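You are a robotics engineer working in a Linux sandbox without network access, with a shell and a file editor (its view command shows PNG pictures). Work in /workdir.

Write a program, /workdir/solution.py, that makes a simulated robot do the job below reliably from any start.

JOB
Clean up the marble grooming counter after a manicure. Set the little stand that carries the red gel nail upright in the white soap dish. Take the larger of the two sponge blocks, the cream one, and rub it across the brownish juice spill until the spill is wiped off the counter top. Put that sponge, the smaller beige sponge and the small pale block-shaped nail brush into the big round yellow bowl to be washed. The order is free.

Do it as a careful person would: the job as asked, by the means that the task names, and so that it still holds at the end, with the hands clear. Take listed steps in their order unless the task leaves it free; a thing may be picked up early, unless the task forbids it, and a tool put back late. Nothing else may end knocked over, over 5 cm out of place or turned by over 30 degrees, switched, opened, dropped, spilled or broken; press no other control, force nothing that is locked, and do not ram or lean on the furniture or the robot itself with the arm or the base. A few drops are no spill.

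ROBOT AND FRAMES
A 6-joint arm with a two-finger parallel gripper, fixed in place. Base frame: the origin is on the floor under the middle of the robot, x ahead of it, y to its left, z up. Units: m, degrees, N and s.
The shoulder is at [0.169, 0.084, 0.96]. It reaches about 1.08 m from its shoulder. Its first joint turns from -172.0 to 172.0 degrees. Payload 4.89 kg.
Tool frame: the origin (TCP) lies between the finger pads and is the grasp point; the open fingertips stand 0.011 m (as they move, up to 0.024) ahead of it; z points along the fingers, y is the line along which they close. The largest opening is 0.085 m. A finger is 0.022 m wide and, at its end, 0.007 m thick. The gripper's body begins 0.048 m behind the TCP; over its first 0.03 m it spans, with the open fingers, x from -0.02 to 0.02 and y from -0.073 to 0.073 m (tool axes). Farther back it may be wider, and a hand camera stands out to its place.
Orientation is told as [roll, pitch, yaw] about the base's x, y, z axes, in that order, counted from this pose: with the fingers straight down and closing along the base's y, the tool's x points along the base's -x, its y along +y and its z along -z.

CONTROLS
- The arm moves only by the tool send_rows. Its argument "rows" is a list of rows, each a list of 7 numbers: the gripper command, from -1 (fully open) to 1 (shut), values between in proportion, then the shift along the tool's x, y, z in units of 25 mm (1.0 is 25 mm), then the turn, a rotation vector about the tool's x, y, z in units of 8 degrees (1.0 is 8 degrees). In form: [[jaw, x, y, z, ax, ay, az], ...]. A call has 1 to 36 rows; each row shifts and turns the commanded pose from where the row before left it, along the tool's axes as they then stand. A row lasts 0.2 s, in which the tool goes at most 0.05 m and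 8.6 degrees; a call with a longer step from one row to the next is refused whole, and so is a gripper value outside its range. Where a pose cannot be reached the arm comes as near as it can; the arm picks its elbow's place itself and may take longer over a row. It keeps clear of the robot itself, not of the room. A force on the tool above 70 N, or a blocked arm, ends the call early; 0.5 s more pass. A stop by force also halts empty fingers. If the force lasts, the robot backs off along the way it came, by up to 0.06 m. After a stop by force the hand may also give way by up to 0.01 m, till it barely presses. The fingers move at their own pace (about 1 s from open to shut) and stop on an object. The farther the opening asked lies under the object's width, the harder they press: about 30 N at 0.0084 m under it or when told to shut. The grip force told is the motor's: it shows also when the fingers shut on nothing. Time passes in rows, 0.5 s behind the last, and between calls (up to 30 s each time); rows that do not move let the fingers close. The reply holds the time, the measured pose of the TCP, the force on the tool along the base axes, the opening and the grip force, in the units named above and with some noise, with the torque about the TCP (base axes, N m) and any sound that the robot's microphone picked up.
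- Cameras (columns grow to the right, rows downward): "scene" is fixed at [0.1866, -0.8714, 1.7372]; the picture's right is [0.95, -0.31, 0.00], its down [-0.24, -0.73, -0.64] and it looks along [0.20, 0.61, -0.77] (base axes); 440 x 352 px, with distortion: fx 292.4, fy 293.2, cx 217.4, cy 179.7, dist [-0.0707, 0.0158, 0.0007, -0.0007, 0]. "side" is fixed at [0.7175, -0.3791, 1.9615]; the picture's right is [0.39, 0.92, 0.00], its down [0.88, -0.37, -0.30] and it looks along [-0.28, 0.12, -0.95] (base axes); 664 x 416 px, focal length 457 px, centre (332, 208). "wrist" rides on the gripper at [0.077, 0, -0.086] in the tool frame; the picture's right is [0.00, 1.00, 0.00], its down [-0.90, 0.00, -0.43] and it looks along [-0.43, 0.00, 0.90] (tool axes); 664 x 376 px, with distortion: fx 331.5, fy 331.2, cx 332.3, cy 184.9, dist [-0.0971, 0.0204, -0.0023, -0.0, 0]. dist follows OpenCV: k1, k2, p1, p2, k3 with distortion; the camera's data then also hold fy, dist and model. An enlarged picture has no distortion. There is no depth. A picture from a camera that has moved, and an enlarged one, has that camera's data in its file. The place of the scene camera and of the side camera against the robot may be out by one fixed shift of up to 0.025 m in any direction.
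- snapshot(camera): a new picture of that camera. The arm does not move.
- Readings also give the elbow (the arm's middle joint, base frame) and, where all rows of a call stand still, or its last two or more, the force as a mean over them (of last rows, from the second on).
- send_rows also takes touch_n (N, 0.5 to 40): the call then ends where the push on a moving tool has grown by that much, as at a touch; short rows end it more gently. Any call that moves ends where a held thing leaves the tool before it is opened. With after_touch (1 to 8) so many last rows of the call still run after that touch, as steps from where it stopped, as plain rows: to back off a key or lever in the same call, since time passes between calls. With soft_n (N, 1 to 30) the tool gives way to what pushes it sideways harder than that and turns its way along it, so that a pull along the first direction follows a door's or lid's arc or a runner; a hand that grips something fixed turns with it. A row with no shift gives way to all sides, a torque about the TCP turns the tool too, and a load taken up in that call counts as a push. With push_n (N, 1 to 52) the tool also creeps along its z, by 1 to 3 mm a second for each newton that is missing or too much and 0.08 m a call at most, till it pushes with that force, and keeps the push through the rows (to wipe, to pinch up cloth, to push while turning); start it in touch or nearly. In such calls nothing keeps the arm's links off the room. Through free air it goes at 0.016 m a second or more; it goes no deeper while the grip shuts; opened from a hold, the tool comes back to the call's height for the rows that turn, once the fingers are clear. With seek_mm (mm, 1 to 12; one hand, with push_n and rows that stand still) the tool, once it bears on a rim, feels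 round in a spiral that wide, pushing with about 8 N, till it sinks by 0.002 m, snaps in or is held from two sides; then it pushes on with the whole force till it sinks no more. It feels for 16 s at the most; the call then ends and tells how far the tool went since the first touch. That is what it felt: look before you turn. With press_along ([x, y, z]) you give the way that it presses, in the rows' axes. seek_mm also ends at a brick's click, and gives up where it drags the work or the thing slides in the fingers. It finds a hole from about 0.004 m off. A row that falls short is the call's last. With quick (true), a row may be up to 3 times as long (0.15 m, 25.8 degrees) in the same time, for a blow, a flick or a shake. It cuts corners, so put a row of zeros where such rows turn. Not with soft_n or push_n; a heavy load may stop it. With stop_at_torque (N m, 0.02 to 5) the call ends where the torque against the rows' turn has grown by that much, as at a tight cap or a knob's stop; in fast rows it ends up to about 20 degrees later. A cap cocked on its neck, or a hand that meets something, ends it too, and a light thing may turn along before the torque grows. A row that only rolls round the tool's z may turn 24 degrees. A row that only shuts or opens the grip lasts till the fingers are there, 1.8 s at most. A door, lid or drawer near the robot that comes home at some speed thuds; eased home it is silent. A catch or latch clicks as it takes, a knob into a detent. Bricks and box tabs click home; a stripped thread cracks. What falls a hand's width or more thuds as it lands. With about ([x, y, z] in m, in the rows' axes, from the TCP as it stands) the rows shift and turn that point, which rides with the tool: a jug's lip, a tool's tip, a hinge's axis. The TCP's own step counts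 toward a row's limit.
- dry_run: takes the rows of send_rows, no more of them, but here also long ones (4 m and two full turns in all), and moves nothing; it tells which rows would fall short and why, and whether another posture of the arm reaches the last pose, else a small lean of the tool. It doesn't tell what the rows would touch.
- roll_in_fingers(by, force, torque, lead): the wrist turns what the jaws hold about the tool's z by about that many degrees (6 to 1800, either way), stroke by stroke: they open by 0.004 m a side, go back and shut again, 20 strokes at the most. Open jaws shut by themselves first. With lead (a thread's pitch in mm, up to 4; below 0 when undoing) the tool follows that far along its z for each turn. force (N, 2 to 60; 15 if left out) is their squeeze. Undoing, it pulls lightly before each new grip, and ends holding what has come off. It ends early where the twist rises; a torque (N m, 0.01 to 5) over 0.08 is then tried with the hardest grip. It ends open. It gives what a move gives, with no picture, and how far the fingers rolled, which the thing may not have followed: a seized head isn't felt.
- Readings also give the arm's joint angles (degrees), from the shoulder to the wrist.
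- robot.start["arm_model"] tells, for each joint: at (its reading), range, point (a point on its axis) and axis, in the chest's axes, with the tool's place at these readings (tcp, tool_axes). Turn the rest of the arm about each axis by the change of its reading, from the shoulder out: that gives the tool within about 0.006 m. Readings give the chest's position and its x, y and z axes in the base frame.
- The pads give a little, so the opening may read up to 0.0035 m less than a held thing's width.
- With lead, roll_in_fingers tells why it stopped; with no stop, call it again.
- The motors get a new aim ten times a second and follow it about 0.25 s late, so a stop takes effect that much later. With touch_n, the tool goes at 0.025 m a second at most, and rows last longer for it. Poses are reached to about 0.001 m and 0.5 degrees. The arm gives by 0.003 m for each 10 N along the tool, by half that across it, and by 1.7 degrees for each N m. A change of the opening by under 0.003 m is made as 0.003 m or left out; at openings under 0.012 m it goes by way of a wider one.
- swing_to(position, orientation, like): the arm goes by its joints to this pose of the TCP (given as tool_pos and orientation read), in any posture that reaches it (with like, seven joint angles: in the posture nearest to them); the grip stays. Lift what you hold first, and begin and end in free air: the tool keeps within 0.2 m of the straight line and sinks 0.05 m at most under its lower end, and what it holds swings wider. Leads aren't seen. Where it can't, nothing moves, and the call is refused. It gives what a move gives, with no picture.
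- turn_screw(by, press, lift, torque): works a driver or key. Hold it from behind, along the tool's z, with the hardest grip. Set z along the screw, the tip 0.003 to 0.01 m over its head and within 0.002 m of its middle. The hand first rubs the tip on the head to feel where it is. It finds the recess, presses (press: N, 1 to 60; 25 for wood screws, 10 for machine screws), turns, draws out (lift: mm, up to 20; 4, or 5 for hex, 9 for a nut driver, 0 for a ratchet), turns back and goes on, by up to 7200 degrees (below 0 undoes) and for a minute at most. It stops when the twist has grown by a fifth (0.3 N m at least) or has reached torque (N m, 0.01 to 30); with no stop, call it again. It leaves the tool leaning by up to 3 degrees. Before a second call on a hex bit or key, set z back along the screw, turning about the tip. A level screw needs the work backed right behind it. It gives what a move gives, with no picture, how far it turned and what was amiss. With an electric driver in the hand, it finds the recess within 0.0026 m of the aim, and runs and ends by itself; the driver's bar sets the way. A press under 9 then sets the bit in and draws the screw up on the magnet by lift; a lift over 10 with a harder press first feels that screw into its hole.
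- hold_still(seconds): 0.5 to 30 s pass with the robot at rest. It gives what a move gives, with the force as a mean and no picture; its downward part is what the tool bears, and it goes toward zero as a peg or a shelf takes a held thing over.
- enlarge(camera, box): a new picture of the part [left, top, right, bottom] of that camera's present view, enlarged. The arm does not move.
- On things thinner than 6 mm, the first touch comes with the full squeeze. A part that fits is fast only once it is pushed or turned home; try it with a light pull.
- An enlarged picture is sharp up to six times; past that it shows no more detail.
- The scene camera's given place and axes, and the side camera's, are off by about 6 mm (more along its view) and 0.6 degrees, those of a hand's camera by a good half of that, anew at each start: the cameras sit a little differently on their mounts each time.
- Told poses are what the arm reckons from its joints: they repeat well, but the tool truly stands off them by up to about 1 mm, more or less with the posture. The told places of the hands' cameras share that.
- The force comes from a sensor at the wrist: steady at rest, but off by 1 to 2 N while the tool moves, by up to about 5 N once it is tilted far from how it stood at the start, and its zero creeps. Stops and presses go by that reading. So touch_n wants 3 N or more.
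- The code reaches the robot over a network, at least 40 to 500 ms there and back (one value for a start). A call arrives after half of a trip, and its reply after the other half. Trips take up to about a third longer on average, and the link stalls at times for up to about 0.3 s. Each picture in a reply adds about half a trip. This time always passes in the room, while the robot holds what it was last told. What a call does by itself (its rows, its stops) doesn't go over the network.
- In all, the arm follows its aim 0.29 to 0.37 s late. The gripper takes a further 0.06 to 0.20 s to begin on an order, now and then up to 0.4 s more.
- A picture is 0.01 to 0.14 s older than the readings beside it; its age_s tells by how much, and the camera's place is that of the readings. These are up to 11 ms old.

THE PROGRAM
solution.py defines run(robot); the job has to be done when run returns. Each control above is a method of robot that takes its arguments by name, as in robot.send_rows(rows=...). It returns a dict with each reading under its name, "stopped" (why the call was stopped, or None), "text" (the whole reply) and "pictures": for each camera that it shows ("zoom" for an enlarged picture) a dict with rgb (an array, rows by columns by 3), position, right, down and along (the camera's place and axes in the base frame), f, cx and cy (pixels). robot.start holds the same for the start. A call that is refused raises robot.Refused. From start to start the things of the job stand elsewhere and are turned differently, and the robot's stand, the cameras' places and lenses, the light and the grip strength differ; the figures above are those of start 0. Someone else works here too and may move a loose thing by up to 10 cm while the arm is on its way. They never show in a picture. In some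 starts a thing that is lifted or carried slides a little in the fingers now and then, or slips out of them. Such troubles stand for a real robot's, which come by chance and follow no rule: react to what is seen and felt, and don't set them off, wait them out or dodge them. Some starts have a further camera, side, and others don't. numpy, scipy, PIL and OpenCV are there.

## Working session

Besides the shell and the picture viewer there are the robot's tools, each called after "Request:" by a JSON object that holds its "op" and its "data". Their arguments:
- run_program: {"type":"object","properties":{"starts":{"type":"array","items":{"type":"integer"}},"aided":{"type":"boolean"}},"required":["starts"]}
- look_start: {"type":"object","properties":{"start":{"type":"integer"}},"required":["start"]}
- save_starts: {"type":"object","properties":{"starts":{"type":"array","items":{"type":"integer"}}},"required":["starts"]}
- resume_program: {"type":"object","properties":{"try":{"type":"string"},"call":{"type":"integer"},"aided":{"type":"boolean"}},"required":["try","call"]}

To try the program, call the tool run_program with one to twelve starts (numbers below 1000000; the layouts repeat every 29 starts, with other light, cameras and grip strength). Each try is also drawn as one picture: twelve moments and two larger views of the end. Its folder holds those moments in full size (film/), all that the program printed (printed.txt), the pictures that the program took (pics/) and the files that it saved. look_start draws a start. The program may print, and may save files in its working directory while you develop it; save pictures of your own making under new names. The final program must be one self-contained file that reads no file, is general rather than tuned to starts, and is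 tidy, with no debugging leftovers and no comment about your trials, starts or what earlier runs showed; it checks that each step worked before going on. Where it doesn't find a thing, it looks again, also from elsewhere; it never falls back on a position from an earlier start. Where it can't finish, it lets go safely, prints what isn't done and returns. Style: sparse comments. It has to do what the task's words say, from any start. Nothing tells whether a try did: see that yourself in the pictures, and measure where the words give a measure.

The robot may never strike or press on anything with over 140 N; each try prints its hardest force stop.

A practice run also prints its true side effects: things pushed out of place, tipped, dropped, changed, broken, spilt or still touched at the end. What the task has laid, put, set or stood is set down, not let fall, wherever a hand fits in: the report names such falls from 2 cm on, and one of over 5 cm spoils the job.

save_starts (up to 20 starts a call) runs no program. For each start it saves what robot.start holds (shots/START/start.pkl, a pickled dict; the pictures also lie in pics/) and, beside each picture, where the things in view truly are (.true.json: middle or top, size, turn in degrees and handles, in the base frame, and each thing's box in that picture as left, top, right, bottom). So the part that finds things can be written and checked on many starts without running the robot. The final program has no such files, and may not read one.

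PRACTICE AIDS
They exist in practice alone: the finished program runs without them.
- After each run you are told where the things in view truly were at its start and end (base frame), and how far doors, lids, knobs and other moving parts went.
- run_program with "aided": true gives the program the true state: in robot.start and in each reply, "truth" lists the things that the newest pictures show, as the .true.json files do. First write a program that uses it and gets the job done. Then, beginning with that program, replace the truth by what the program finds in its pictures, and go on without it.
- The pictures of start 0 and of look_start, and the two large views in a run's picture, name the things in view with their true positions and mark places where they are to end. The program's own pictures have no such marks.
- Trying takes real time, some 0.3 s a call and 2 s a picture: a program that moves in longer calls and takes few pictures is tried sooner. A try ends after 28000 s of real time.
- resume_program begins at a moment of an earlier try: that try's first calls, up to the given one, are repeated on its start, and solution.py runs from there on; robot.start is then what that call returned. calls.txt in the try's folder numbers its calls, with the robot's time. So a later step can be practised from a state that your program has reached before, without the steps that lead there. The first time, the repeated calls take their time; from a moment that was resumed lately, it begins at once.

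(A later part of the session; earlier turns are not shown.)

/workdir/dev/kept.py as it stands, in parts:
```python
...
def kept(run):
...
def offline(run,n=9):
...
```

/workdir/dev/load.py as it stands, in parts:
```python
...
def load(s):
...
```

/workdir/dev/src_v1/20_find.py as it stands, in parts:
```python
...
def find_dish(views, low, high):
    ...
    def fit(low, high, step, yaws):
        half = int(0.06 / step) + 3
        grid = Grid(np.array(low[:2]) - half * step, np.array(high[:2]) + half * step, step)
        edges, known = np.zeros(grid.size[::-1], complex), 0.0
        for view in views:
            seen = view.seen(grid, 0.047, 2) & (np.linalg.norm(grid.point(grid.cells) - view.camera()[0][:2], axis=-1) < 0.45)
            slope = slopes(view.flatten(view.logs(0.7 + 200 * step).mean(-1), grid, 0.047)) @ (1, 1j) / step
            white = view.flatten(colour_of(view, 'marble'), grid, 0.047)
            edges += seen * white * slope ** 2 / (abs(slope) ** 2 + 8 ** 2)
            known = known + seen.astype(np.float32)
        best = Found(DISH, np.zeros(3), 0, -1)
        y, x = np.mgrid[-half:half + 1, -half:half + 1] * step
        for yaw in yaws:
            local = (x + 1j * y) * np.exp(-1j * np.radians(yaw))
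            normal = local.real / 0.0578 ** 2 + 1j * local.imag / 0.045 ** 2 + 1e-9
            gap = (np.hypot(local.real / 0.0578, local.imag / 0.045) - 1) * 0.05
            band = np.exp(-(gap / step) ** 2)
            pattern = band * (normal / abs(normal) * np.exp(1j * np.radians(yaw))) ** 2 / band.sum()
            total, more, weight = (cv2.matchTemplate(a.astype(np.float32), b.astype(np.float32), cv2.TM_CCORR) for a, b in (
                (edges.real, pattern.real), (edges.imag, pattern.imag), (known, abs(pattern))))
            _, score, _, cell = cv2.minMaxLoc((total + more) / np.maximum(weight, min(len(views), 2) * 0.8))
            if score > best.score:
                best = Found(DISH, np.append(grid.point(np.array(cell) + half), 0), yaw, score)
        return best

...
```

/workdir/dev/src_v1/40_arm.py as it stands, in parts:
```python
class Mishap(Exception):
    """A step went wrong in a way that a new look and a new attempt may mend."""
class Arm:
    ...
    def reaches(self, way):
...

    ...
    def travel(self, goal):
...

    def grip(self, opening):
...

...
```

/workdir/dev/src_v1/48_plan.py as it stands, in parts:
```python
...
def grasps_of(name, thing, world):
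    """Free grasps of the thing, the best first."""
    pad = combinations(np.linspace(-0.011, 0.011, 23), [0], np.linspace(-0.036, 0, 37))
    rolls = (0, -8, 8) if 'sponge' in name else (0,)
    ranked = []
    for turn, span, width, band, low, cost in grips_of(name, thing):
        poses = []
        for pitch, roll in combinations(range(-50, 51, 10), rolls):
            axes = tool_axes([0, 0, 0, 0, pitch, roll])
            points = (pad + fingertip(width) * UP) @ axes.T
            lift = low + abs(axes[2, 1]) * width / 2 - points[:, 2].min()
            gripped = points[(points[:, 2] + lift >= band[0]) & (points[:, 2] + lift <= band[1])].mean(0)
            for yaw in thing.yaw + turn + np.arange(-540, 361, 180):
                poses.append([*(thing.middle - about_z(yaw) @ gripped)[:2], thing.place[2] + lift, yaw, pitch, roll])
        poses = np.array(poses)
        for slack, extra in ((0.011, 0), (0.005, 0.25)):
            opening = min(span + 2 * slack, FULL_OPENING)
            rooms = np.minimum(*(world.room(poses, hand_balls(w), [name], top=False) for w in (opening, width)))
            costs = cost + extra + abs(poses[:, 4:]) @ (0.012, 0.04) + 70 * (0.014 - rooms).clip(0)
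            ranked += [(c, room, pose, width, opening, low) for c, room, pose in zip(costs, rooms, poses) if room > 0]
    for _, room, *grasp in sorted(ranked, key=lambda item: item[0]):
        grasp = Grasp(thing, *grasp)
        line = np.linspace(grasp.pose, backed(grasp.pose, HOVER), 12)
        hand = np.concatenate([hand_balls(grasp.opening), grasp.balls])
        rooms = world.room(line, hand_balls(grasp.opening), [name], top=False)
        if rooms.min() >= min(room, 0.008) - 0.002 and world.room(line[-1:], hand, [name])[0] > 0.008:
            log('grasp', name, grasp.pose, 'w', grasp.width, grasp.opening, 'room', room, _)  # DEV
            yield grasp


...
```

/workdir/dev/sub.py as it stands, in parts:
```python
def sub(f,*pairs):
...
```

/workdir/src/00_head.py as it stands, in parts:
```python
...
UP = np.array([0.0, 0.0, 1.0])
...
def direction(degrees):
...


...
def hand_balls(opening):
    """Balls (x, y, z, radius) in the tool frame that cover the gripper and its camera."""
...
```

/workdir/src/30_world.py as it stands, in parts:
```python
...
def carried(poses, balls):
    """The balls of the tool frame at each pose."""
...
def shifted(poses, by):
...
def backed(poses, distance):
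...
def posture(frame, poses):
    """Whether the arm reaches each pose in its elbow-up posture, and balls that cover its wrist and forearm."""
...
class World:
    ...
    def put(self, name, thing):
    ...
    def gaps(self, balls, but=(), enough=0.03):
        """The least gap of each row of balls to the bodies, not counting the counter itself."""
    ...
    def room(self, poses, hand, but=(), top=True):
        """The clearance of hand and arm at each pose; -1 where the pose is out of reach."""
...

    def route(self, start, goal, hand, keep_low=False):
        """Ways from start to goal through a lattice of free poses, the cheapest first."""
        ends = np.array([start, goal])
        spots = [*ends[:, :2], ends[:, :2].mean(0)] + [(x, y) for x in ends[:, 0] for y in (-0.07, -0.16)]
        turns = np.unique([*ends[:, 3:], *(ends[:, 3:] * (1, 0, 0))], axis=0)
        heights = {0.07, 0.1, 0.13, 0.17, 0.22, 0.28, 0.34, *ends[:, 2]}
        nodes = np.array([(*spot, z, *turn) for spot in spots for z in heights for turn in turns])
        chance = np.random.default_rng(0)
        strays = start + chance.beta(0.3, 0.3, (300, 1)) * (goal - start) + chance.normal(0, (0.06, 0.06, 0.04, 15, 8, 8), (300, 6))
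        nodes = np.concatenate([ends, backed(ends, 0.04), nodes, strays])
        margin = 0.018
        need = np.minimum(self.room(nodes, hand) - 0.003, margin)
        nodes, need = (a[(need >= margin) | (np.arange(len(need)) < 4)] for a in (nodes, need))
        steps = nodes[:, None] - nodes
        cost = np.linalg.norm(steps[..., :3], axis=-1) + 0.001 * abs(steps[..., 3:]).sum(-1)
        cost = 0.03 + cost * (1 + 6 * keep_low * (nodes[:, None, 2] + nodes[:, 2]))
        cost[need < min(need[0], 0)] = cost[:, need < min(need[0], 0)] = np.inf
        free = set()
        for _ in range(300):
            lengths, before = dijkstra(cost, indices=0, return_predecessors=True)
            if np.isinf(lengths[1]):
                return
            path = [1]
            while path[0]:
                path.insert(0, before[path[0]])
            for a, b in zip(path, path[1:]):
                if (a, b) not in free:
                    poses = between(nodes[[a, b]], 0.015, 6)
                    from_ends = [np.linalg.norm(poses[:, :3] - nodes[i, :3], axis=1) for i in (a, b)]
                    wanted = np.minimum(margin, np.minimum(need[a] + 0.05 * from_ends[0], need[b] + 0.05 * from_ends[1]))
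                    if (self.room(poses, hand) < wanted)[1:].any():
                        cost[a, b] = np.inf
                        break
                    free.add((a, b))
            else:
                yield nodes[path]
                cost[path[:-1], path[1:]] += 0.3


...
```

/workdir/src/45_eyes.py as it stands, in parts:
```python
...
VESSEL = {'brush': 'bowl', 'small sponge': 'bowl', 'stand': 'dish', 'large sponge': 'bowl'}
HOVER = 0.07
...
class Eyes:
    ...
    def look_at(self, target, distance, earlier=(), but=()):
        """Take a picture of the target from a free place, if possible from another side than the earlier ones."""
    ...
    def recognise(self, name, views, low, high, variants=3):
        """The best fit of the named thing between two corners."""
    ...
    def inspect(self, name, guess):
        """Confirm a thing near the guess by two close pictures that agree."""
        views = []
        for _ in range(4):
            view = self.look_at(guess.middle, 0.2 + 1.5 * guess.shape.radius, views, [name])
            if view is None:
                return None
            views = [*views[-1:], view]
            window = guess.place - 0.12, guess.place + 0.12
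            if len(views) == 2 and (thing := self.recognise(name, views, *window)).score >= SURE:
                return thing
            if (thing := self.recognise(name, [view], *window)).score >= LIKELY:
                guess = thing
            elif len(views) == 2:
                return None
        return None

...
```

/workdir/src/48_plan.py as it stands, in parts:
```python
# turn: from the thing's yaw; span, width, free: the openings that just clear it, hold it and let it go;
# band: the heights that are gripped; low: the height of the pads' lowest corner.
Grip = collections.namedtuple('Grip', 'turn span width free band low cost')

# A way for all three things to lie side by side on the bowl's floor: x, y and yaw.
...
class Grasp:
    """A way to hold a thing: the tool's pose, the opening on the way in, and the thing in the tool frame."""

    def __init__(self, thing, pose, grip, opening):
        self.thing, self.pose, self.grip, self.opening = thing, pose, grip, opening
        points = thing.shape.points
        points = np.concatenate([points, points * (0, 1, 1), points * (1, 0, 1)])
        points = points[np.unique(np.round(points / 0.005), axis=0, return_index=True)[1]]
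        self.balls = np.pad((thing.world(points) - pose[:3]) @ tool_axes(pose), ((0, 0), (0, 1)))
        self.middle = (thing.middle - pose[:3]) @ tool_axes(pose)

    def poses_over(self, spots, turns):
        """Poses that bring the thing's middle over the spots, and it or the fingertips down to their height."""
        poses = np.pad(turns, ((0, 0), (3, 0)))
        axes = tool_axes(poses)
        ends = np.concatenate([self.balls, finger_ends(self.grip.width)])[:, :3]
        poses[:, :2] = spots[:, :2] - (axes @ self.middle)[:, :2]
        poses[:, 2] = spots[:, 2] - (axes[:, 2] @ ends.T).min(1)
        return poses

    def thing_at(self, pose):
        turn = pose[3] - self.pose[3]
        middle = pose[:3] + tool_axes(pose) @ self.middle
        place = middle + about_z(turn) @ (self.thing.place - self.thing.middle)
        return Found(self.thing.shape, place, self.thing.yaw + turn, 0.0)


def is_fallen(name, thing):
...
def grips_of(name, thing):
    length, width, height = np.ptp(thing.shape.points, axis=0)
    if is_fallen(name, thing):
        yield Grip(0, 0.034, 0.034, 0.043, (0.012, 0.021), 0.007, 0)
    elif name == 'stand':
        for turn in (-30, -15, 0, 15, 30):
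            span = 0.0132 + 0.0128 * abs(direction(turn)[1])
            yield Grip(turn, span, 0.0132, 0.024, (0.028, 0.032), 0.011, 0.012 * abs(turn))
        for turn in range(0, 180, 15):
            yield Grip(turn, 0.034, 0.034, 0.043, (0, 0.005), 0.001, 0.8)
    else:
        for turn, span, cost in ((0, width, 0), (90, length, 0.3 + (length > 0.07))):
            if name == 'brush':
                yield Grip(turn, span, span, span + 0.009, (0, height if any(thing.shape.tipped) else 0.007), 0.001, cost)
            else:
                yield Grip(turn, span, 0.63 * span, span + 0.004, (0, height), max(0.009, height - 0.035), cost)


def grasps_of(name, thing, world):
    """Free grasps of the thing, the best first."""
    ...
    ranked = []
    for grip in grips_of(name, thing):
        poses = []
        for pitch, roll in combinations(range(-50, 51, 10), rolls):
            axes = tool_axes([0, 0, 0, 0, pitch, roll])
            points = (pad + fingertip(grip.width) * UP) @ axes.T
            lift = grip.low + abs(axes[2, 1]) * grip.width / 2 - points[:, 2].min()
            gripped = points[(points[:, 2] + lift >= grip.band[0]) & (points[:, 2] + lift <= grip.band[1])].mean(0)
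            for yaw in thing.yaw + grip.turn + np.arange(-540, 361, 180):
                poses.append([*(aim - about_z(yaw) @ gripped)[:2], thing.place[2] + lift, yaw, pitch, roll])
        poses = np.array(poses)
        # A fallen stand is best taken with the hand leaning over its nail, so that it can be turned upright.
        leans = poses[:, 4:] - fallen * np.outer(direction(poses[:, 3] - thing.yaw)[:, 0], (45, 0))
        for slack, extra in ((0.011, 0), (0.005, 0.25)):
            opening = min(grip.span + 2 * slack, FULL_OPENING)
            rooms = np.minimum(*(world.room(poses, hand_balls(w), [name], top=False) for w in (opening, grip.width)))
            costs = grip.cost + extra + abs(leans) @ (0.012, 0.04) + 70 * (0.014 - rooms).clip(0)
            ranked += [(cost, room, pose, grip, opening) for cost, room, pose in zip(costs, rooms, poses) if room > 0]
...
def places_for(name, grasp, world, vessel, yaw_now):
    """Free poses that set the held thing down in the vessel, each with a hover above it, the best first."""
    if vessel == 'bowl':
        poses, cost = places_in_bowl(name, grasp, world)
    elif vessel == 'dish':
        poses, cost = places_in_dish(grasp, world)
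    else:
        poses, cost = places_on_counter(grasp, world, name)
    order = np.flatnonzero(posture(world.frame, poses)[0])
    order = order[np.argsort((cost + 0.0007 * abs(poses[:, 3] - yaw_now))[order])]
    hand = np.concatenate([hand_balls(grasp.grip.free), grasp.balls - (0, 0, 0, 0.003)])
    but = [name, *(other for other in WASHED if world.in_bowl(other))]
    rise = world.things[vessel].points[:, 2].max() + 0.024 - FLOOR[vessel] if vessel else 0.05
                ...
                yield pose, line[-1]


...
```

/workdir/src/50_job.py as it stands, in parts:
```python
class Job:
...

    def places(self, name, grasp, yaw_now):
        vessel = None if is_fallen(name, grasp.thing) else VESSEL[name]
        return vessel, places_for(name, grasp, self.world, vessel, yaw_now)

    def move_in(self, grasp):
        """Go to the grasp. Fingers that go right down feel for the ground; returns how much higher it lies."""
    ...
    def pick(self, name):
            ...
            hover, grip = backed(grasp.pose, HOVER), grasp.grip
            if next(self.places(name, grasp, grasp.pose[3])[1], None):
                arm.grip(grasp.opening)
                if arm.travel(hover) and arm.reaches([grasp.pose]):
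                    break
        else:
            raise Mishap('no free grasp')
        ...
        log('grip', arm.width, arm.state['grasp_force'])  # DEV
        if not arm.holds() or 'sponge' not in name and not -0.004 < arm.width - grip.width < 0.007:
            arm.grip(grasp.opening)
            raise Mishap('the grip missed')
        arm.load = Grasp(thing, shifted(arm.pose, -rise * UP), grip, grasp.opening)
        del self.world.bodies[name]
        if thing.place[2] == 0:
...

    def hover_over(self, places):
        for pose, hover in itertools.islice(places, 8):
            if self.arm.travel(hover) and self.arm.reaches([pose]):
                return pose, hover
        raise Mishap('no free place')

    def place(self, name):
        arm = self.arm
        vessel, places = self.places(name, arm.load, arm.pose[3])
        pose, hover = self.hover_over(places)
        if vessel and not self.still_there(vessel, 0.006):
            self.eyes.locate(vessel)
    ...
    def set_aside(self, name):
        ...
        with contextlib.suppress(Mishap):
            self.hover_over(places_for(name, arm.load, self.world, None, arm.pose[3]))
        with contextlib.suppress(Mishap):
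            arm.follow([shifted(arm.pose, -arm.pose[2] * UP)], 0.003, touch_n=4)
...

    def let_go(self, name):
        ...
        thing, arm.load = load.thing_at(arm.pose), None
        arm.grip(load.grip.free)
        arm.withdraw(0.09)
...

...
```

```bash
cd /workdir && cat > dev/t20.py <<'EOF'
exec(open('dev/kept.py').read())
K,F,V,W,E=offline('010_start3',10)
name='brush'; th=W.things[name]
g=next(grasps_of(name,th,W)); print(g.pose)
del W.bodies[name]
start=backed(g.pose,HOVER)
hand=np.concatenate([hand_balls(g.grip.width),g.balls])
for pose,hover in itertools.islice(places_for(name,g,W,'bowl',g.pose[3]),8):
    t=time.time()
    r=next(W.route(start,hover,hand,True),None)
    print(hover,W.room(np.array([start,hover]),hand),None if r is None else r,time.time()-t)
EOF
python dev/t20.py; grep -n dry runs/010_start3/calls.txt | sed -n 20,50p | cut -c1-200
```

```text
[   0.1818   -0.1867    0.0249 -128.        0.        0.    ]
[   0.6342   -0.1196    0.1387 -130.        0.        6.4556] [0.03 0.03] None 0.9392473697662354
[   0.5658   -0.1414    0.1387 -130.        0.       -6.4556] [0.03 0.03] [[   0.1818   -0.1867    0.0949 -128.        0.        0.    ]
 [   0.3738   -0.164     0.13   -130.        0.       -6.4556]
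 [   0.5658   -0.1414    0.1387 -130.        0.       -6.4556]] 0.8675734996795654
[   0.5891   -0.1647    0.1387 -140.        0.        6.4556] [0.03 0.03] None 1.1234138011932373
[   0.6109   -0.0963    0.1387 -140.        0.       -6.4556] [0.03 0.03] [[   0.1818   -0.1867    0.0949 -128.        0.        0.    ]
 [   0.3964   -0.1415    0.13   -140.        0.       -6.4556]
 [   0.6109   -0.0963    0.1387 -140.        0.       -6.4556]] 0.9492251873016357
[   0.5924   -0.0955    0.1387 -110.        0.       -6.4556] [0.03 0.03] [[   0.1818   -0.1867    0.0949 -128.        0.        0.    ]
 [   0.3871   -0.1411    0.13   -110.        0.       -6.4556]
 [   0.5924   -0.0955    0.1387 -110.        0.       -6.4556]] 0.9988534450531006
[   0.6076   -0.1655    0.1387 -110.        0.        6.4556] [0.03 0.03] None 1.0652761459350586
[   0.5759   -0.157     0.1387 -100.        0.       -6.4556] [0.03 0.03] None 1.1184089183807373
[   0.6241   -0.104     0.1387 -100.        0.        6.4556] [0.03 0.03] None 1.1660480499267578
65:65 147.4 s dry_run
67:67 151.2 s dry_run
73:73 165.4 s dry_run
76:76 168.1 s dry_run
79:79 174.8 s dry_run
82:82 182.8 s dry_run
85:85 186.7 s dry_run
88:88 190.8 s dry_run
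91:91 196.0 s dry_run
94:94 198.8 s dry_run
98:98 204.4 s dry_run
100:100 208.6 s dry_run
106:106 219.2 s dry_run
108:108 225.4 s dry_run
113:113 235.9 s dry_run
116:116 239.2 s dry_run
119:119 243.5 s dry_run
122:122 246.2 s dry_run
125:125 249.6 s dry_run
128:128 254.1 s dry_run
132:132 262.3 s dry_run
134:134 264.3 s dry_run
140:140 276.6 s dry_run
152:152 303.5 s dry_run
155:155 306.1 s dry_run
158:158 310.4 s dry_run
160:160 316.2 s dry_run
166:166 331.0 s dry_run
169:169 334.6 s dry_run
172:172 342.3 s dry_run
175:175 348.3 s dry_run
```

```bash
cd /workdir && grep ' see \| pic ' runs/010_start6/log.txt | awk '$1>=155 && $1<=172' | cut -c1-100; python dev/kept.py 010_start6 20 21 22 23 && grep -n 'dry_run' runs/010_start6/calls.txt | awk '$2>160 && $2<175'
```

```text
  155 pic 20 [   0.29   -0.16    0.15 -170.     29.8     0.  ]
  155   see 20 small sponge p 0.85 [ 0.367 -0.141  0.004] 9
  160 pic 21 [   0.48   -0.12    0.15 -169.9     0.      0.  ]
  160   see 21 stand 0 0.83 [ 0.494 -0.118  0.   ] 115
  164 pic 22 [   0.5    -0.1     0.14 -109.9   -15.1     0.1 ]
  164   see 22 stand 0 0.81 [ 0.494 -0.119  0.   ] 115
  167 pic 23 [   0.5    -0.1     0.14 -110.    -15.1     0.1 ]
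  167   see 23 stand 0 0.80 [ 0.494 -0.119  0.   ] 117
  171 pic 24 [   0.48   -0.12    0.15 -170.1    -0.1    -0.2 ]
  171   see 24 stand 0 0.81 [ 0.494 -0.119  0.   ] 115
89:89 160.8 s dry_run
92:92 165.6 s dry_run
95:95 167.8 s dry_run
98:98 172.5 s dry_run
101:101 174.5 s dry_run
```

View /workdir/dev/m1.png

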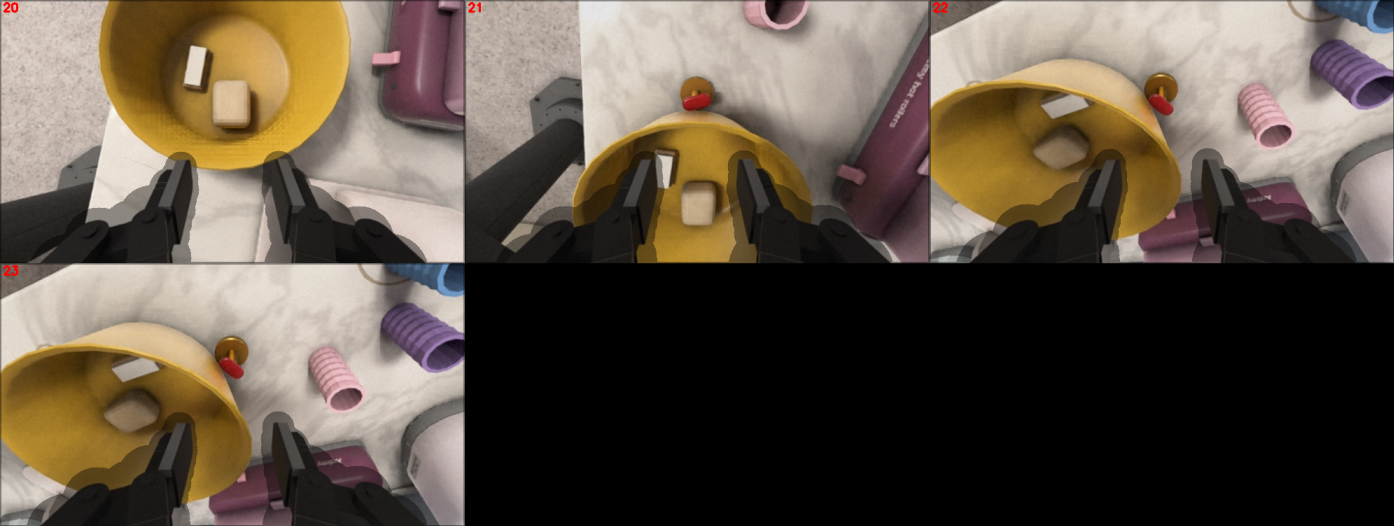

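```bash
cd /workdir && grep -h -B1 'moved?' runs/010_start*/log.txt | grep -v '^--' | paste - - | awk '{$1="";$2="";$3="";print}' | cut -c1-130 | sort | grep 'dish\|bowl'; grep -h '  rub' runs/010_start6/log.txt | head -9
```

```text
   bowl 0 0.55 [ 0.557 -0.129 0. ] 0 587 moved? bowl [-0.0015 0.0035 0. ] 0
   bowl 0 0.55 [ 0.559 -0.131 0. ] 0 336 moved? bowl [0. 0.0015 0. ] 0
   bowl 0 0.57 [ 0.451 -0.13 0. ] 0 317 moved? bowl [0.001 0.0015 0. ] 0
   bowl 0 0.57 [ 0.515 -0.138 0. ] 0 367 moved? bowl [0.0005 0.001 0. ] 0
   bowl 0 0.59 [ 0.402 -0.133 0. ] 0 333 moved? bowl [ 0.001 -0.001 0. ] 0
   bowl 0 0.63 [ 0.6 -0.128 0. ] 0 316 moved? bowl [0. 0.0025 0. ] 0
   bowl 0 0.64 [ 0.448 -0.132 0. ] 0 536 moved? bowl [-0.002 -0.0005 0. ] 0
   bowl 0 0.64 [ 0.449 -0.132 0. ] 0 178 moved? bowl [-0.001 0. 0. ] 0
   bowl 0 0.65 [ 0.516 -0.135 0. ] 0 82 moved? bowl [0.001 0.004 0. ] 0
   bowl 0 0.67 [ 0.4 -0.132 0. ] 0 136 moved? bowl [-0.001 0. 0. ] 0
   bowl 0 0.70 [ 0.6 -0.13 0. ] 0 151 moved? bowl [0.0005 0.001 0. ] 0
   bowl 0 0.73 [ 0.402 -0.13 0. ] 0 81 moved? bowl [0.001 0.0025 0. ] 0
   dish p 0.59 [-0.165 -0.078 0. ] 36 266 moved? dish [0.002 0.006 0. ] 0
   dish p 0.62 [-0.163 -0.081 0. ] 75 278 moved? dish [0.002 0.002 0. ] 0
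   dish p 0.72 [-0.227 -0.078 0. ] 78 234 moved? dish [0.004 0.002 0. ] 0
   dish p 0.81 [-0.081 -0.084 0. ] 93 225 moved? dish [0.001 0. 0. ] 0
   dish p 0.84 [-0.131 -0.083 0. ] 90 237 moved? dish [ 0. -0.001 0. ] 0
  274   rub 0.03475 [0.9, -2.1, 2.9] 5.8
  276   rub 0.03175 [-1.7, 3.6, 5.1] 6.3
  277   rub 0.03295 [-3.6, 0.1, 4.3] 5.7
  280   rub 0.03165 [1.4, -3.1, 5.0] 5.9
  282   rub 0.03075 [-1.8, 4.4, 6.2] 6.5
  283   rub 0.03195 [-3.5, 0.0, 4.8] 6.6
  286   rub 0.03095 [1.3, -3.5, 5.3] 7
  288   rub 0.03055 [-2.0, 4.3, 6.7] 7.2
  303   rub 0.03505 [0.9, -2.4, 2.4] 6.8
```

```bash
cd /workdir && python - <<'EOF'
import sys; sys.path.insert(0,'dev')
from sub import sub
sub('30_world.py',
("    def route(self, start, goal, hand, keep_low=False):","    def route(self, start, goal, hand, level=False):"),
('''        """Ways from start to goal through a lattice of free poses, the cheapest first."""''',
 '''        """Ways from start to goal through a lattice of free poses, the cheapest first; level keeps to the goal's height."""'''),
("""        steps = nodes[:, None] - nodes
        cost = np.linalg.norm(steps[..., :3], axis=-1) + 0.001 * abs(steps[..., 3:]).sum(-1)
        cost = 0.03 + cost * (1 + 6 * keep_low * (nodes[:, None, 2] + nodes[:, 2]))
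""","""        steps, off_level = nodes - nodes[:, None], 6 * level * abs(nodes[:, 2] - goal[2])
        spans = np.linalg.norm(steps[..., :3], axis=-1)
        cost = 0.03 + (spans + 0.001 * abs(steps[..., 3:]).sum(-1)) * (1 + off_level + off_level[:, None])
"""),
("""            for a, b in zip(path, path[1:]):
                if (a, b) not in free:
""","""            for a, b in reversed(list(zip(path, path[1:]))):
                if (a, b) not in free:
"""),
("""                    if (self.room(poses, hand) < wanted)[1:].any():
                        cost[a, b] = np.inf
                        break
""","""                    lack = (wanted - self.room(poses, hand))[1:]
                    if lack.max() > 0:
                        block = poses[1 + lack.argmax(), :3] - nodes[:, None, :3]
                        share = ((block * steps[..., :3]).sum(-1) / (spans ** 2 + 1e-9)).clip(0, 1)
                        cost += 0.03 * (np.linalg.norm(block - share[..., None] * steps[..., :3], axis=-1) < 0.04)
                        cost[a, b] = np.inf
                        break
"""))
sub('20_find.py',
("""            _, score, _, cell = cv2.minMaxLoc((total + more) / np.maximum(weight, min(len(views), 2) * 0.8))
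""","""            share = (total + more) / np.maximum(weight, min(len(views), 2) * 0.8)
            _, score, _, cell = cv2.minMaxLoc((share - 0.33) / 0.67)
"""))
sub('45_eyes.py',
("""        views = []
        for _ in range(4):
            view = self.look_at(guess.middle, 0.2 + 1.5 * guess.shape.radius, views, [name])
""","""        views, but = [], [name, *(() if name in VESSEL else VESSEL)]
        for _ in range(4):
            view = self.look_at(guess.middle, 0.2 + 1.5 * guess.shape.radius, views, but)
"""))
sub('48_plan.py',
("""# turn: from the thing's yaw; span, width, free: the openings that just clear it, hold it and let it go;
# band: the heights that are gripped; low: the height of the pads' lowest corner.
Grip = collections.namedtuple('Grip', 'turn span width free band low cost')
""","""# turn: from the thing's yaw; span and width: the openings that just clear it and that hold it; band: the heights
# that are gripped; low: the height of the pads' lowest corner; aside: how far off their middle it is held.
Grip = collections.namedtuple('Grip', 'turn span width band low cost aside', defaults=(0, 0))
"""),
("the opening on the way in, and","the opening that clears it, and"),
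("""        yield Grip(0, 0.034, 0.034, 0.043, (0.012, 0.021), 0.007, 0)
    elif name == 'stand':
        for turn in (-30, -15, 0, 15, 30):
            span = 0.0132 + 0.0128 * abs(direction(turn)[1])
            yield Grip(turn, span, 0.0132, 0.024, (0.028, 0.032), 0.011, 0.012 * abs(turn))
        for turn in range(0, 180, 15):
            yield Grip(turn, 0.034, 0.034, 0.043, (0, 0.005), 0.001, 0.8)
""","""        yield Grip(0, 0.034, 0.034, (0.012, 0.021), 0.007)
    elif name == 'stand':
        for turn in range(-90, 90, 15):
            slant = abs(direction(turn)[1])
            for low, aside in ((0.011, 0), (0.018, -0.004), (0.018, 0.004)):
                yield Grip(turn, 0.0132 + 0.0128 * slant, 0.0132, (0.028, 0.032), low, 0.7 * slant + 80 * abs(aside), aside)
            yield Grip(turn, 0.034, 0.034, (0, 0.005), 0.001, 0.7)
"""),
("yield Grip(turn, span, span, span + 0.009, (0,","yield Grip(turn, span, span, (0,"),
("yield Grip(turn, span, 0.63 * span, span + 0.004, (0,","yield Grip(turn, span, 0.63 * span, (0,"),
("""            for yaw in thing.yaw + grip.turn + np.arange(-540, 361, 180):
""","""            gripped[0] += grip.aside
            for yaw in thing.yaw + grip.turn + np.arange(-540, 361, 180):
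"""),
("hand_balls(grasp.grip.free)","hand_balls(grasp.opening)"),
)
sub('50_job.py',
("""    def places(self, name, grasp, yaw_now):
        vessel = None if is_fallen(name, grasp.thing) else VESSEL[name]
        return vessel, places_for(name, grasp, self.world, vessel, yaw_now)

""",""),
("""            if next(self.places(name, grasp, grasp.pose[3])[1], None):
                arm.grip(grasp.opening)
                if arm.travel(hover) and arm.reaches([grasp.pose]):
                    break
""","""            arm.grip(grasp.opening)
            if arm.travel(hover) and arm.reaches([grasp.pose]):
                break
"""),
("""'sponge' not in name and not -0.004 < arm.width - grip.width < 0.007:""","""'sponge' not in name and not grip.width - 0.004 < arm.width < grip.span + 0.006:"""),
("""        arm.load = Grasp(thing, shifted(arm.pose, -rise * UP), grip, grasp.opening)
""","""        arm.load = Grasp(thing, shifted(arm.pose, -rise * UP), grip, max(grip.span + 0.004, arm.width + 0.009))
"""),
("""    def hover_over(self, places):
        for pose, hover in itertools.islice(places, 8):
            if self.arm.travel(hover) and self.arm.reaches([pose]):
                return pose, hover
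        raise Mishap('no free place')

    def place(self, name):
        arm = self.arm
        vessel, places = self.places(name, arm.load, arm.pose[3])
        pose, hover = self.hover_over(places)
""","""    def carry(self, name, vessels):
        \"\"\"Bring the held thing over a place in the first vessel that has one; None stands for the open counter.\"\"\"
        arm = self.arm
        for vessel in vessels:
            for pose, hover in itertools.islice(places_for(name, arm.load, self.world, vessel, arm.pose[3]), 8):
                if arm.travel(hover) and arm.reaches([pose]):
                    return vessel, pose, hover
        raise Mishap('no free place')

    def place(self, name):
        arm = self.arm
        vessel, pose, hover = self.carry(name, [None] if is_fallen(name, arm.load.thing) else [VESSEL[name], None])
"""),
("""            self.hover_over(places_for(name, arm.load, self.world, None, arm.pose[3]))
""","""            self.carry(name, [None])
"""),
("arm.grip(load.grip.free)","arm.grip(load.opening)"))
EOF
python dev/t20.py | grep -v '^ \['; cat > dev/t21.py <<'EOF'
exec(open('dev/kept.py').read())
K,F,V,W,E=offline('010_start6',10)
name='stand'; th=E.recognise('stand',V[21:23],np.array([.4,-.2]),np.array([.6,0])); W.put(name,th); print(th.place,th.yaw)
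log=lambda *a:print(*a[2:])
t=time.time()
for g in itertools.islice(grasps_of(name,th,W),6):
    print('   ',g.grip,time.time()-t)
    g.opening=g.grip.span+.006
    print('   dish',next(places_for(name,g,W,'dish',g.pose[3]),[None])[0],'counter',next(places_for(name,g,W,None,g.pose[3]),[None])[0])
EOF
python dev/t21.py
```

```text
[   0.1818   -0.1867    0.0249 -128.        0.        0.    ]
[   0.6316   -0.1285    0.1395 -130.        0.        9.8319] [0.03 0.03] [[   0.1818   -0.1867    0.0949 -128.        0.        0.    ]
[   0.5684   -0.1325    0.1395 -130.        0.       -9.8319] [0.03 0.03] [[   0.1818   -0.1867    0.0949 -128.        0.        0.    ]
[   0.602    -0.0989    0.1395 -140.        0.       -9.8319] [0.03 0.03] [[   0.1818   -0.1867    0.0949 -128.        0.        0.    ]
[   0.598    -0.1621    0.1395 -140.        0.        9.8319] [0.03 0.03] [[   0.1818   -0.1867    0.0949 -128.        0.        0.    ]
[   0.586    -0.1021    0.1395 -110.        0.       -9.8319] [0.03 0.03] [[   0.1818   -0.1867    0.0949 -128.        0.        0.    ]
[   0.614    -0.1589    0.1395 -110.        0.        9.8319] [0.03 0.03] [[   0.1818   -0.1867    0.0949 -128.        0.        0.    ]
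[   0.5737   -0.148     0.1395 -100.        0.       -9.8319] [0.03 0.03] [[   0.1818   -0.1867    0.0949 -128.        0.        0.    ]
[   0.6263   -0.113     0.1395 -100.        0.        9.8319] [0.03 0.03] [[   0.1818   -0.1867    0.0949 -128.        0.        0.    ]
[ 0.4945 -0.119   0.    ] 117.0
[ 0.498  -0.1183  0.0266 12.     30.      0.    ] w 0.034 0.056 room 0.0013069599417974398 1.9485128040741793
    Grip(turn=75, span=0.034, width=0.034, band=(0, 0.005), low=0.001, cost=0.7, aside=0) 0.5307493209838867
   dish None counter [ 0.5576 -0.0682  0.0266 30.     30.      0.    ]
[ 0.5063 -0.1165  0.0445 12.     30.      0.    ] w 0.0132 0.047563850576500075 room 0.003193680439793315 2.1125904476168156
    Grip(turn=75, span=np.float64(0.025563850576500076), width=0.0132, band=(0.028, 0.032), low=0.018, cost=np.float64(0.9961480784023478), aside=-0.004) 0.6511580944061279
   dish [-0.2724 -0.0785  0.0531 18.     22.      0.    ] counter [ 0.5545 -0.0579  0.0445 90.     30.      0.    ]
[ 0.5066 -0.1196  0.0445 -3.     30.      0.    ] w 0.0132 0.04628512516844081 room 0.0018410981350251133 2.137340913197349
    Grip(turn=60, span=np.float64(0.024285125168440815), width=0.0132, band=(0.028, 0.032), low=0.018, cost=np.float64(0.9262177826491069), aside=-0.004) 0.7639577388763428
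   dish [  -0.2806   -0.0689    0.0495 -267.       30.        0.    ] counter [ 0.5545 -0.0579  0.0445 90.     30.      0.    ]
[ 0.498  -0.1183  0.0266 12.     30.      0.    ] w 0.034 0.044000000000000004 room 0.0013069599417974398 2.1985128040741793
    Grip(turn=75, span=0.034, width=0.034, band=(0, 0.005), low=0.001, cost=0.7, aside=0) 0.873720645904541
   dish None counter [ 0.5576 -0.0682  0.0266 30.     30.      0.    ]
[ 0.5079 -0.1197  0.0436 -3.     40.      0.    ] w 0.0132 0.04628512516844081 room 0.00039039132082760225 2.3588903901911746
    Grip(turn=60, span=np.float64(0.024285125168440815), width=0.0132, band=(0.028, 0.032), low=0.018, cost=np.float64(0.9262177826491069), aside=-0.004) 0.9845857620239258
   dish [-0.2706 -0.0805  0.0524  3.     32.      0.    ] counter [ 0.5545 -0.0566  0.0436 90.     40.      0.    ]
[ 0.5063 -0.1165  0.0445 12.     30.      0.    ] w 0.0132 0.03556385057650008 room 0.003193680439793315 2.3625904476168156
    Grip(turn=75, span=np.float64(0.025563850576500076), width=0.0132, band=(0.028, 0.032), low=0.018, cost=np.float64(0.9961480784023478), aside=-0.004) 1.1231131553649902
   dish [-0.2724 -0.0785  0.0531 18.     22.      0.    ] counter [ 0.5545 -0.0579  0.0445 90.     30.      0.    ]
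```

```bash
cd /workdir && cat > dev/t22.py <<'EOF'
exec(open('dev/kept.py').read())
K,F,V,W,E=offline('010_start6',10)
name='stand'; th=E.recognise('stand',V[21:23],np.array([.4,-.2]),np.array([.6,0])); W.put(name,th); print(th.place,th.yaw, W.things['bowl'].place)
for s in W.bodies['clutter']:
    if .5<s.low[0]<.66: print(s.low,s.high)
for yaw,sg in((12,1),(-168,-1)):
  for p in (15,20,25,30,35,40,45):
    for w in (.0132,.026,.036):
        pose=np.array([[.5063,-.1165,.0445,yaw,sg*p,0]])
        B=carried(pose,hand_balls(w))[0]
        out=[]
        for b in ('bowl','clutter'):
            g=W.gaps(B[:,None],[k for k in W.bodies if k!=b]); i=g.argmin(); out.append((b,round(g[i],4),(hand_balls(w)[i]*1000).round()))
        if w!=.026: print(yaw,p,w,*out[0],*out[1],posture(F,pose)[0])
EOF
python dev/t22.py
```

```text
[ 0.4945 -0.119   0.    ] 117.0 [ 0.401 -0.133  0.   ]
[ 0.565 -0.185 -0.005] [ 0.595 -0.145  0.09 ]
[ 0.635 -0.155 -0.005] [ 0.645 -0.145  0.07 ]
[ 0.645 -0.165 -0.005] [ 0.665 -0.145  0.07 ]
[ 0.625 -0.145 -0.005] [ 0.645 -0.125  0.08 ]
[ 0.645 -0.145 -0.005] [ 0.675 -0.115  0.11 ]
[ 0.625 -0.105 -0.005] [ 0.645 -0.065  0.09 ]
[ 0.645 -0.105 -0.005] [ 0.675 -0.065  0.1  ]
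12 15 0.0132 bowl -0.0006 [ 11.  13. -39.   8.] clutter 0.0242 [ -6. -49. -56.   8.] [ True]
12 15 0.036 bowl 0.0002 [ 11.  20. -40.   8.] clutter 0.0222 [ -6. -50. -49.   8.] [ True]
12 20 0.0132 bowl 0.0015 [ 11.  13. -19.   8.] clutter 0.0197 [ -6. -49. -56.   8.] [ True]
12 20 0.036 bowl 0.0028 [ 11.  24. -20.   8.] clutter 0.0184 [ -6. -50. -49.   8.] [ True]
12 25 0.0132 bowl 0.0033 [ 11.  13. -19.   8.] clutter 0.0151 [ -6. -49. -56.   8.] [ True]
12 25 0.036 bowl 0.0046 [ 11.  24. -20.   8.] clutter 0.0147 [ -6. -50. -49.   8.] [ True]
12 30 0.0132 bowl 0.0031 [ 8. 10. 20.  4.] clutter 0.0104 [ -6. -49. -56.   8.] [ True]
12 30 0.036 bowl 0.0046 [ 8. 22. 19.  4.] clutter 0.0107 [ -6. -55. -60.   8.] [ True]
12 35 0.0132 bowl 0.0016 [ 8. 10. 20.  4.] clutter 0.0055 [ -6. -49. -56.   8.] [ True]
12 35 0.036 bowl 0.0031 [ 8. 22. 19.  4.] clutter 0.0055 [ -6. -55. -60.   8.] [ True]
12 40 0.0132 bowl 0.0002 [ 8. 10. 20.  4.] clutter 0.0008 [ -6. -55. -66.   8.] [ True]
12 40 0.036 bowl 0.0018 [ 8. 22. 19.  4.] clutter 0.0003 [ -6. -55. -60.   8.] [ True]
12 45 0.0132 bowl -0.0011 [ 8. 10. 20.  4.] clutter -0.0049 [ -6. -55. -66.   8.] [ True]
12 45 0.036 bowl 0.0006 [ 8. 22. 19.  4.] clutter -0.0049 [ -6. -55. -60.   8.] [ True]
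-168 15 0.0132 bowl -0.0006 [-11. -13. -39.   8.] clutter 0.0133 [ 84.   0. -99.  21.] [ True]
-168 15 0.036 bowl 0.0002 [-11. -20. -40.   8.] clutter 0.0133 [ 84.   0. -99.  21.] [ True]
-168 20 0.0132 bowl 0.0015 [-11. -13. -19.   8.] clutter 0.0038 [ 84.   0. -99.  21.] [ True]
-168 20 0.036 bowl 0.0028 [-11. -24. -20.   8.] clutter 0.0038 [ 84.   0. -99.  21.] [ True]
-168 25 0.0132 bowl 0.0033 [-11. -13. -19.   8.] clutter -0.0044 [ 84.   0. -99.  21.] [ True]
-168 25 0.036 bowl 0.0046 [-11. -24. -20.   8.] clutter -0.0044 [ 84.   0. -99.  21.] [ True]
-168 30 0.0132 bowl 0.0031 [ -8. -10.  20.   4.] clutter -0.0108 [ 84.   0. -99.  21.] [ True]
-168 30 0.036 bowl 0.0046 [ -8. -22.  19.   4.] clutter -0.0108 [ 84.   0. -99.  21.] [ True]
-168 35 0.0132 bowl 0.0016 [ -8. -10.  20.   4.] clutter -0.0163 [ 84.   0. -99.  21.] [ True]
-168 35 0.036 bowl 0.0031 [ -8. -22.  19.   4.] clutter -0.0163 [ 84.   0. -99.  21.] [ True]
-168 40 0.0132 bowl 0.0002 [ -8. -10.  20.   4.] clutter -0.021 [ 84.   0. -99.  21.] [ True]
-168 40 0.036 bowl 0.0018 [ -8. -22.  19.   4.] clutter -0.021 [ 84.   0. -99.  21.] [ True]
-168 45 0.0132 bowl -0.0011 [ -8. -10.  20.   4.] clutter -0.0239 [ 84.   0. -99.  21.] [ True]
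-168 45 0.036 bowl 0.0006 [ -8. -22.  19.   4.] clutter -0.0239 [ 84.   0. -99.  21.] [ True]
```

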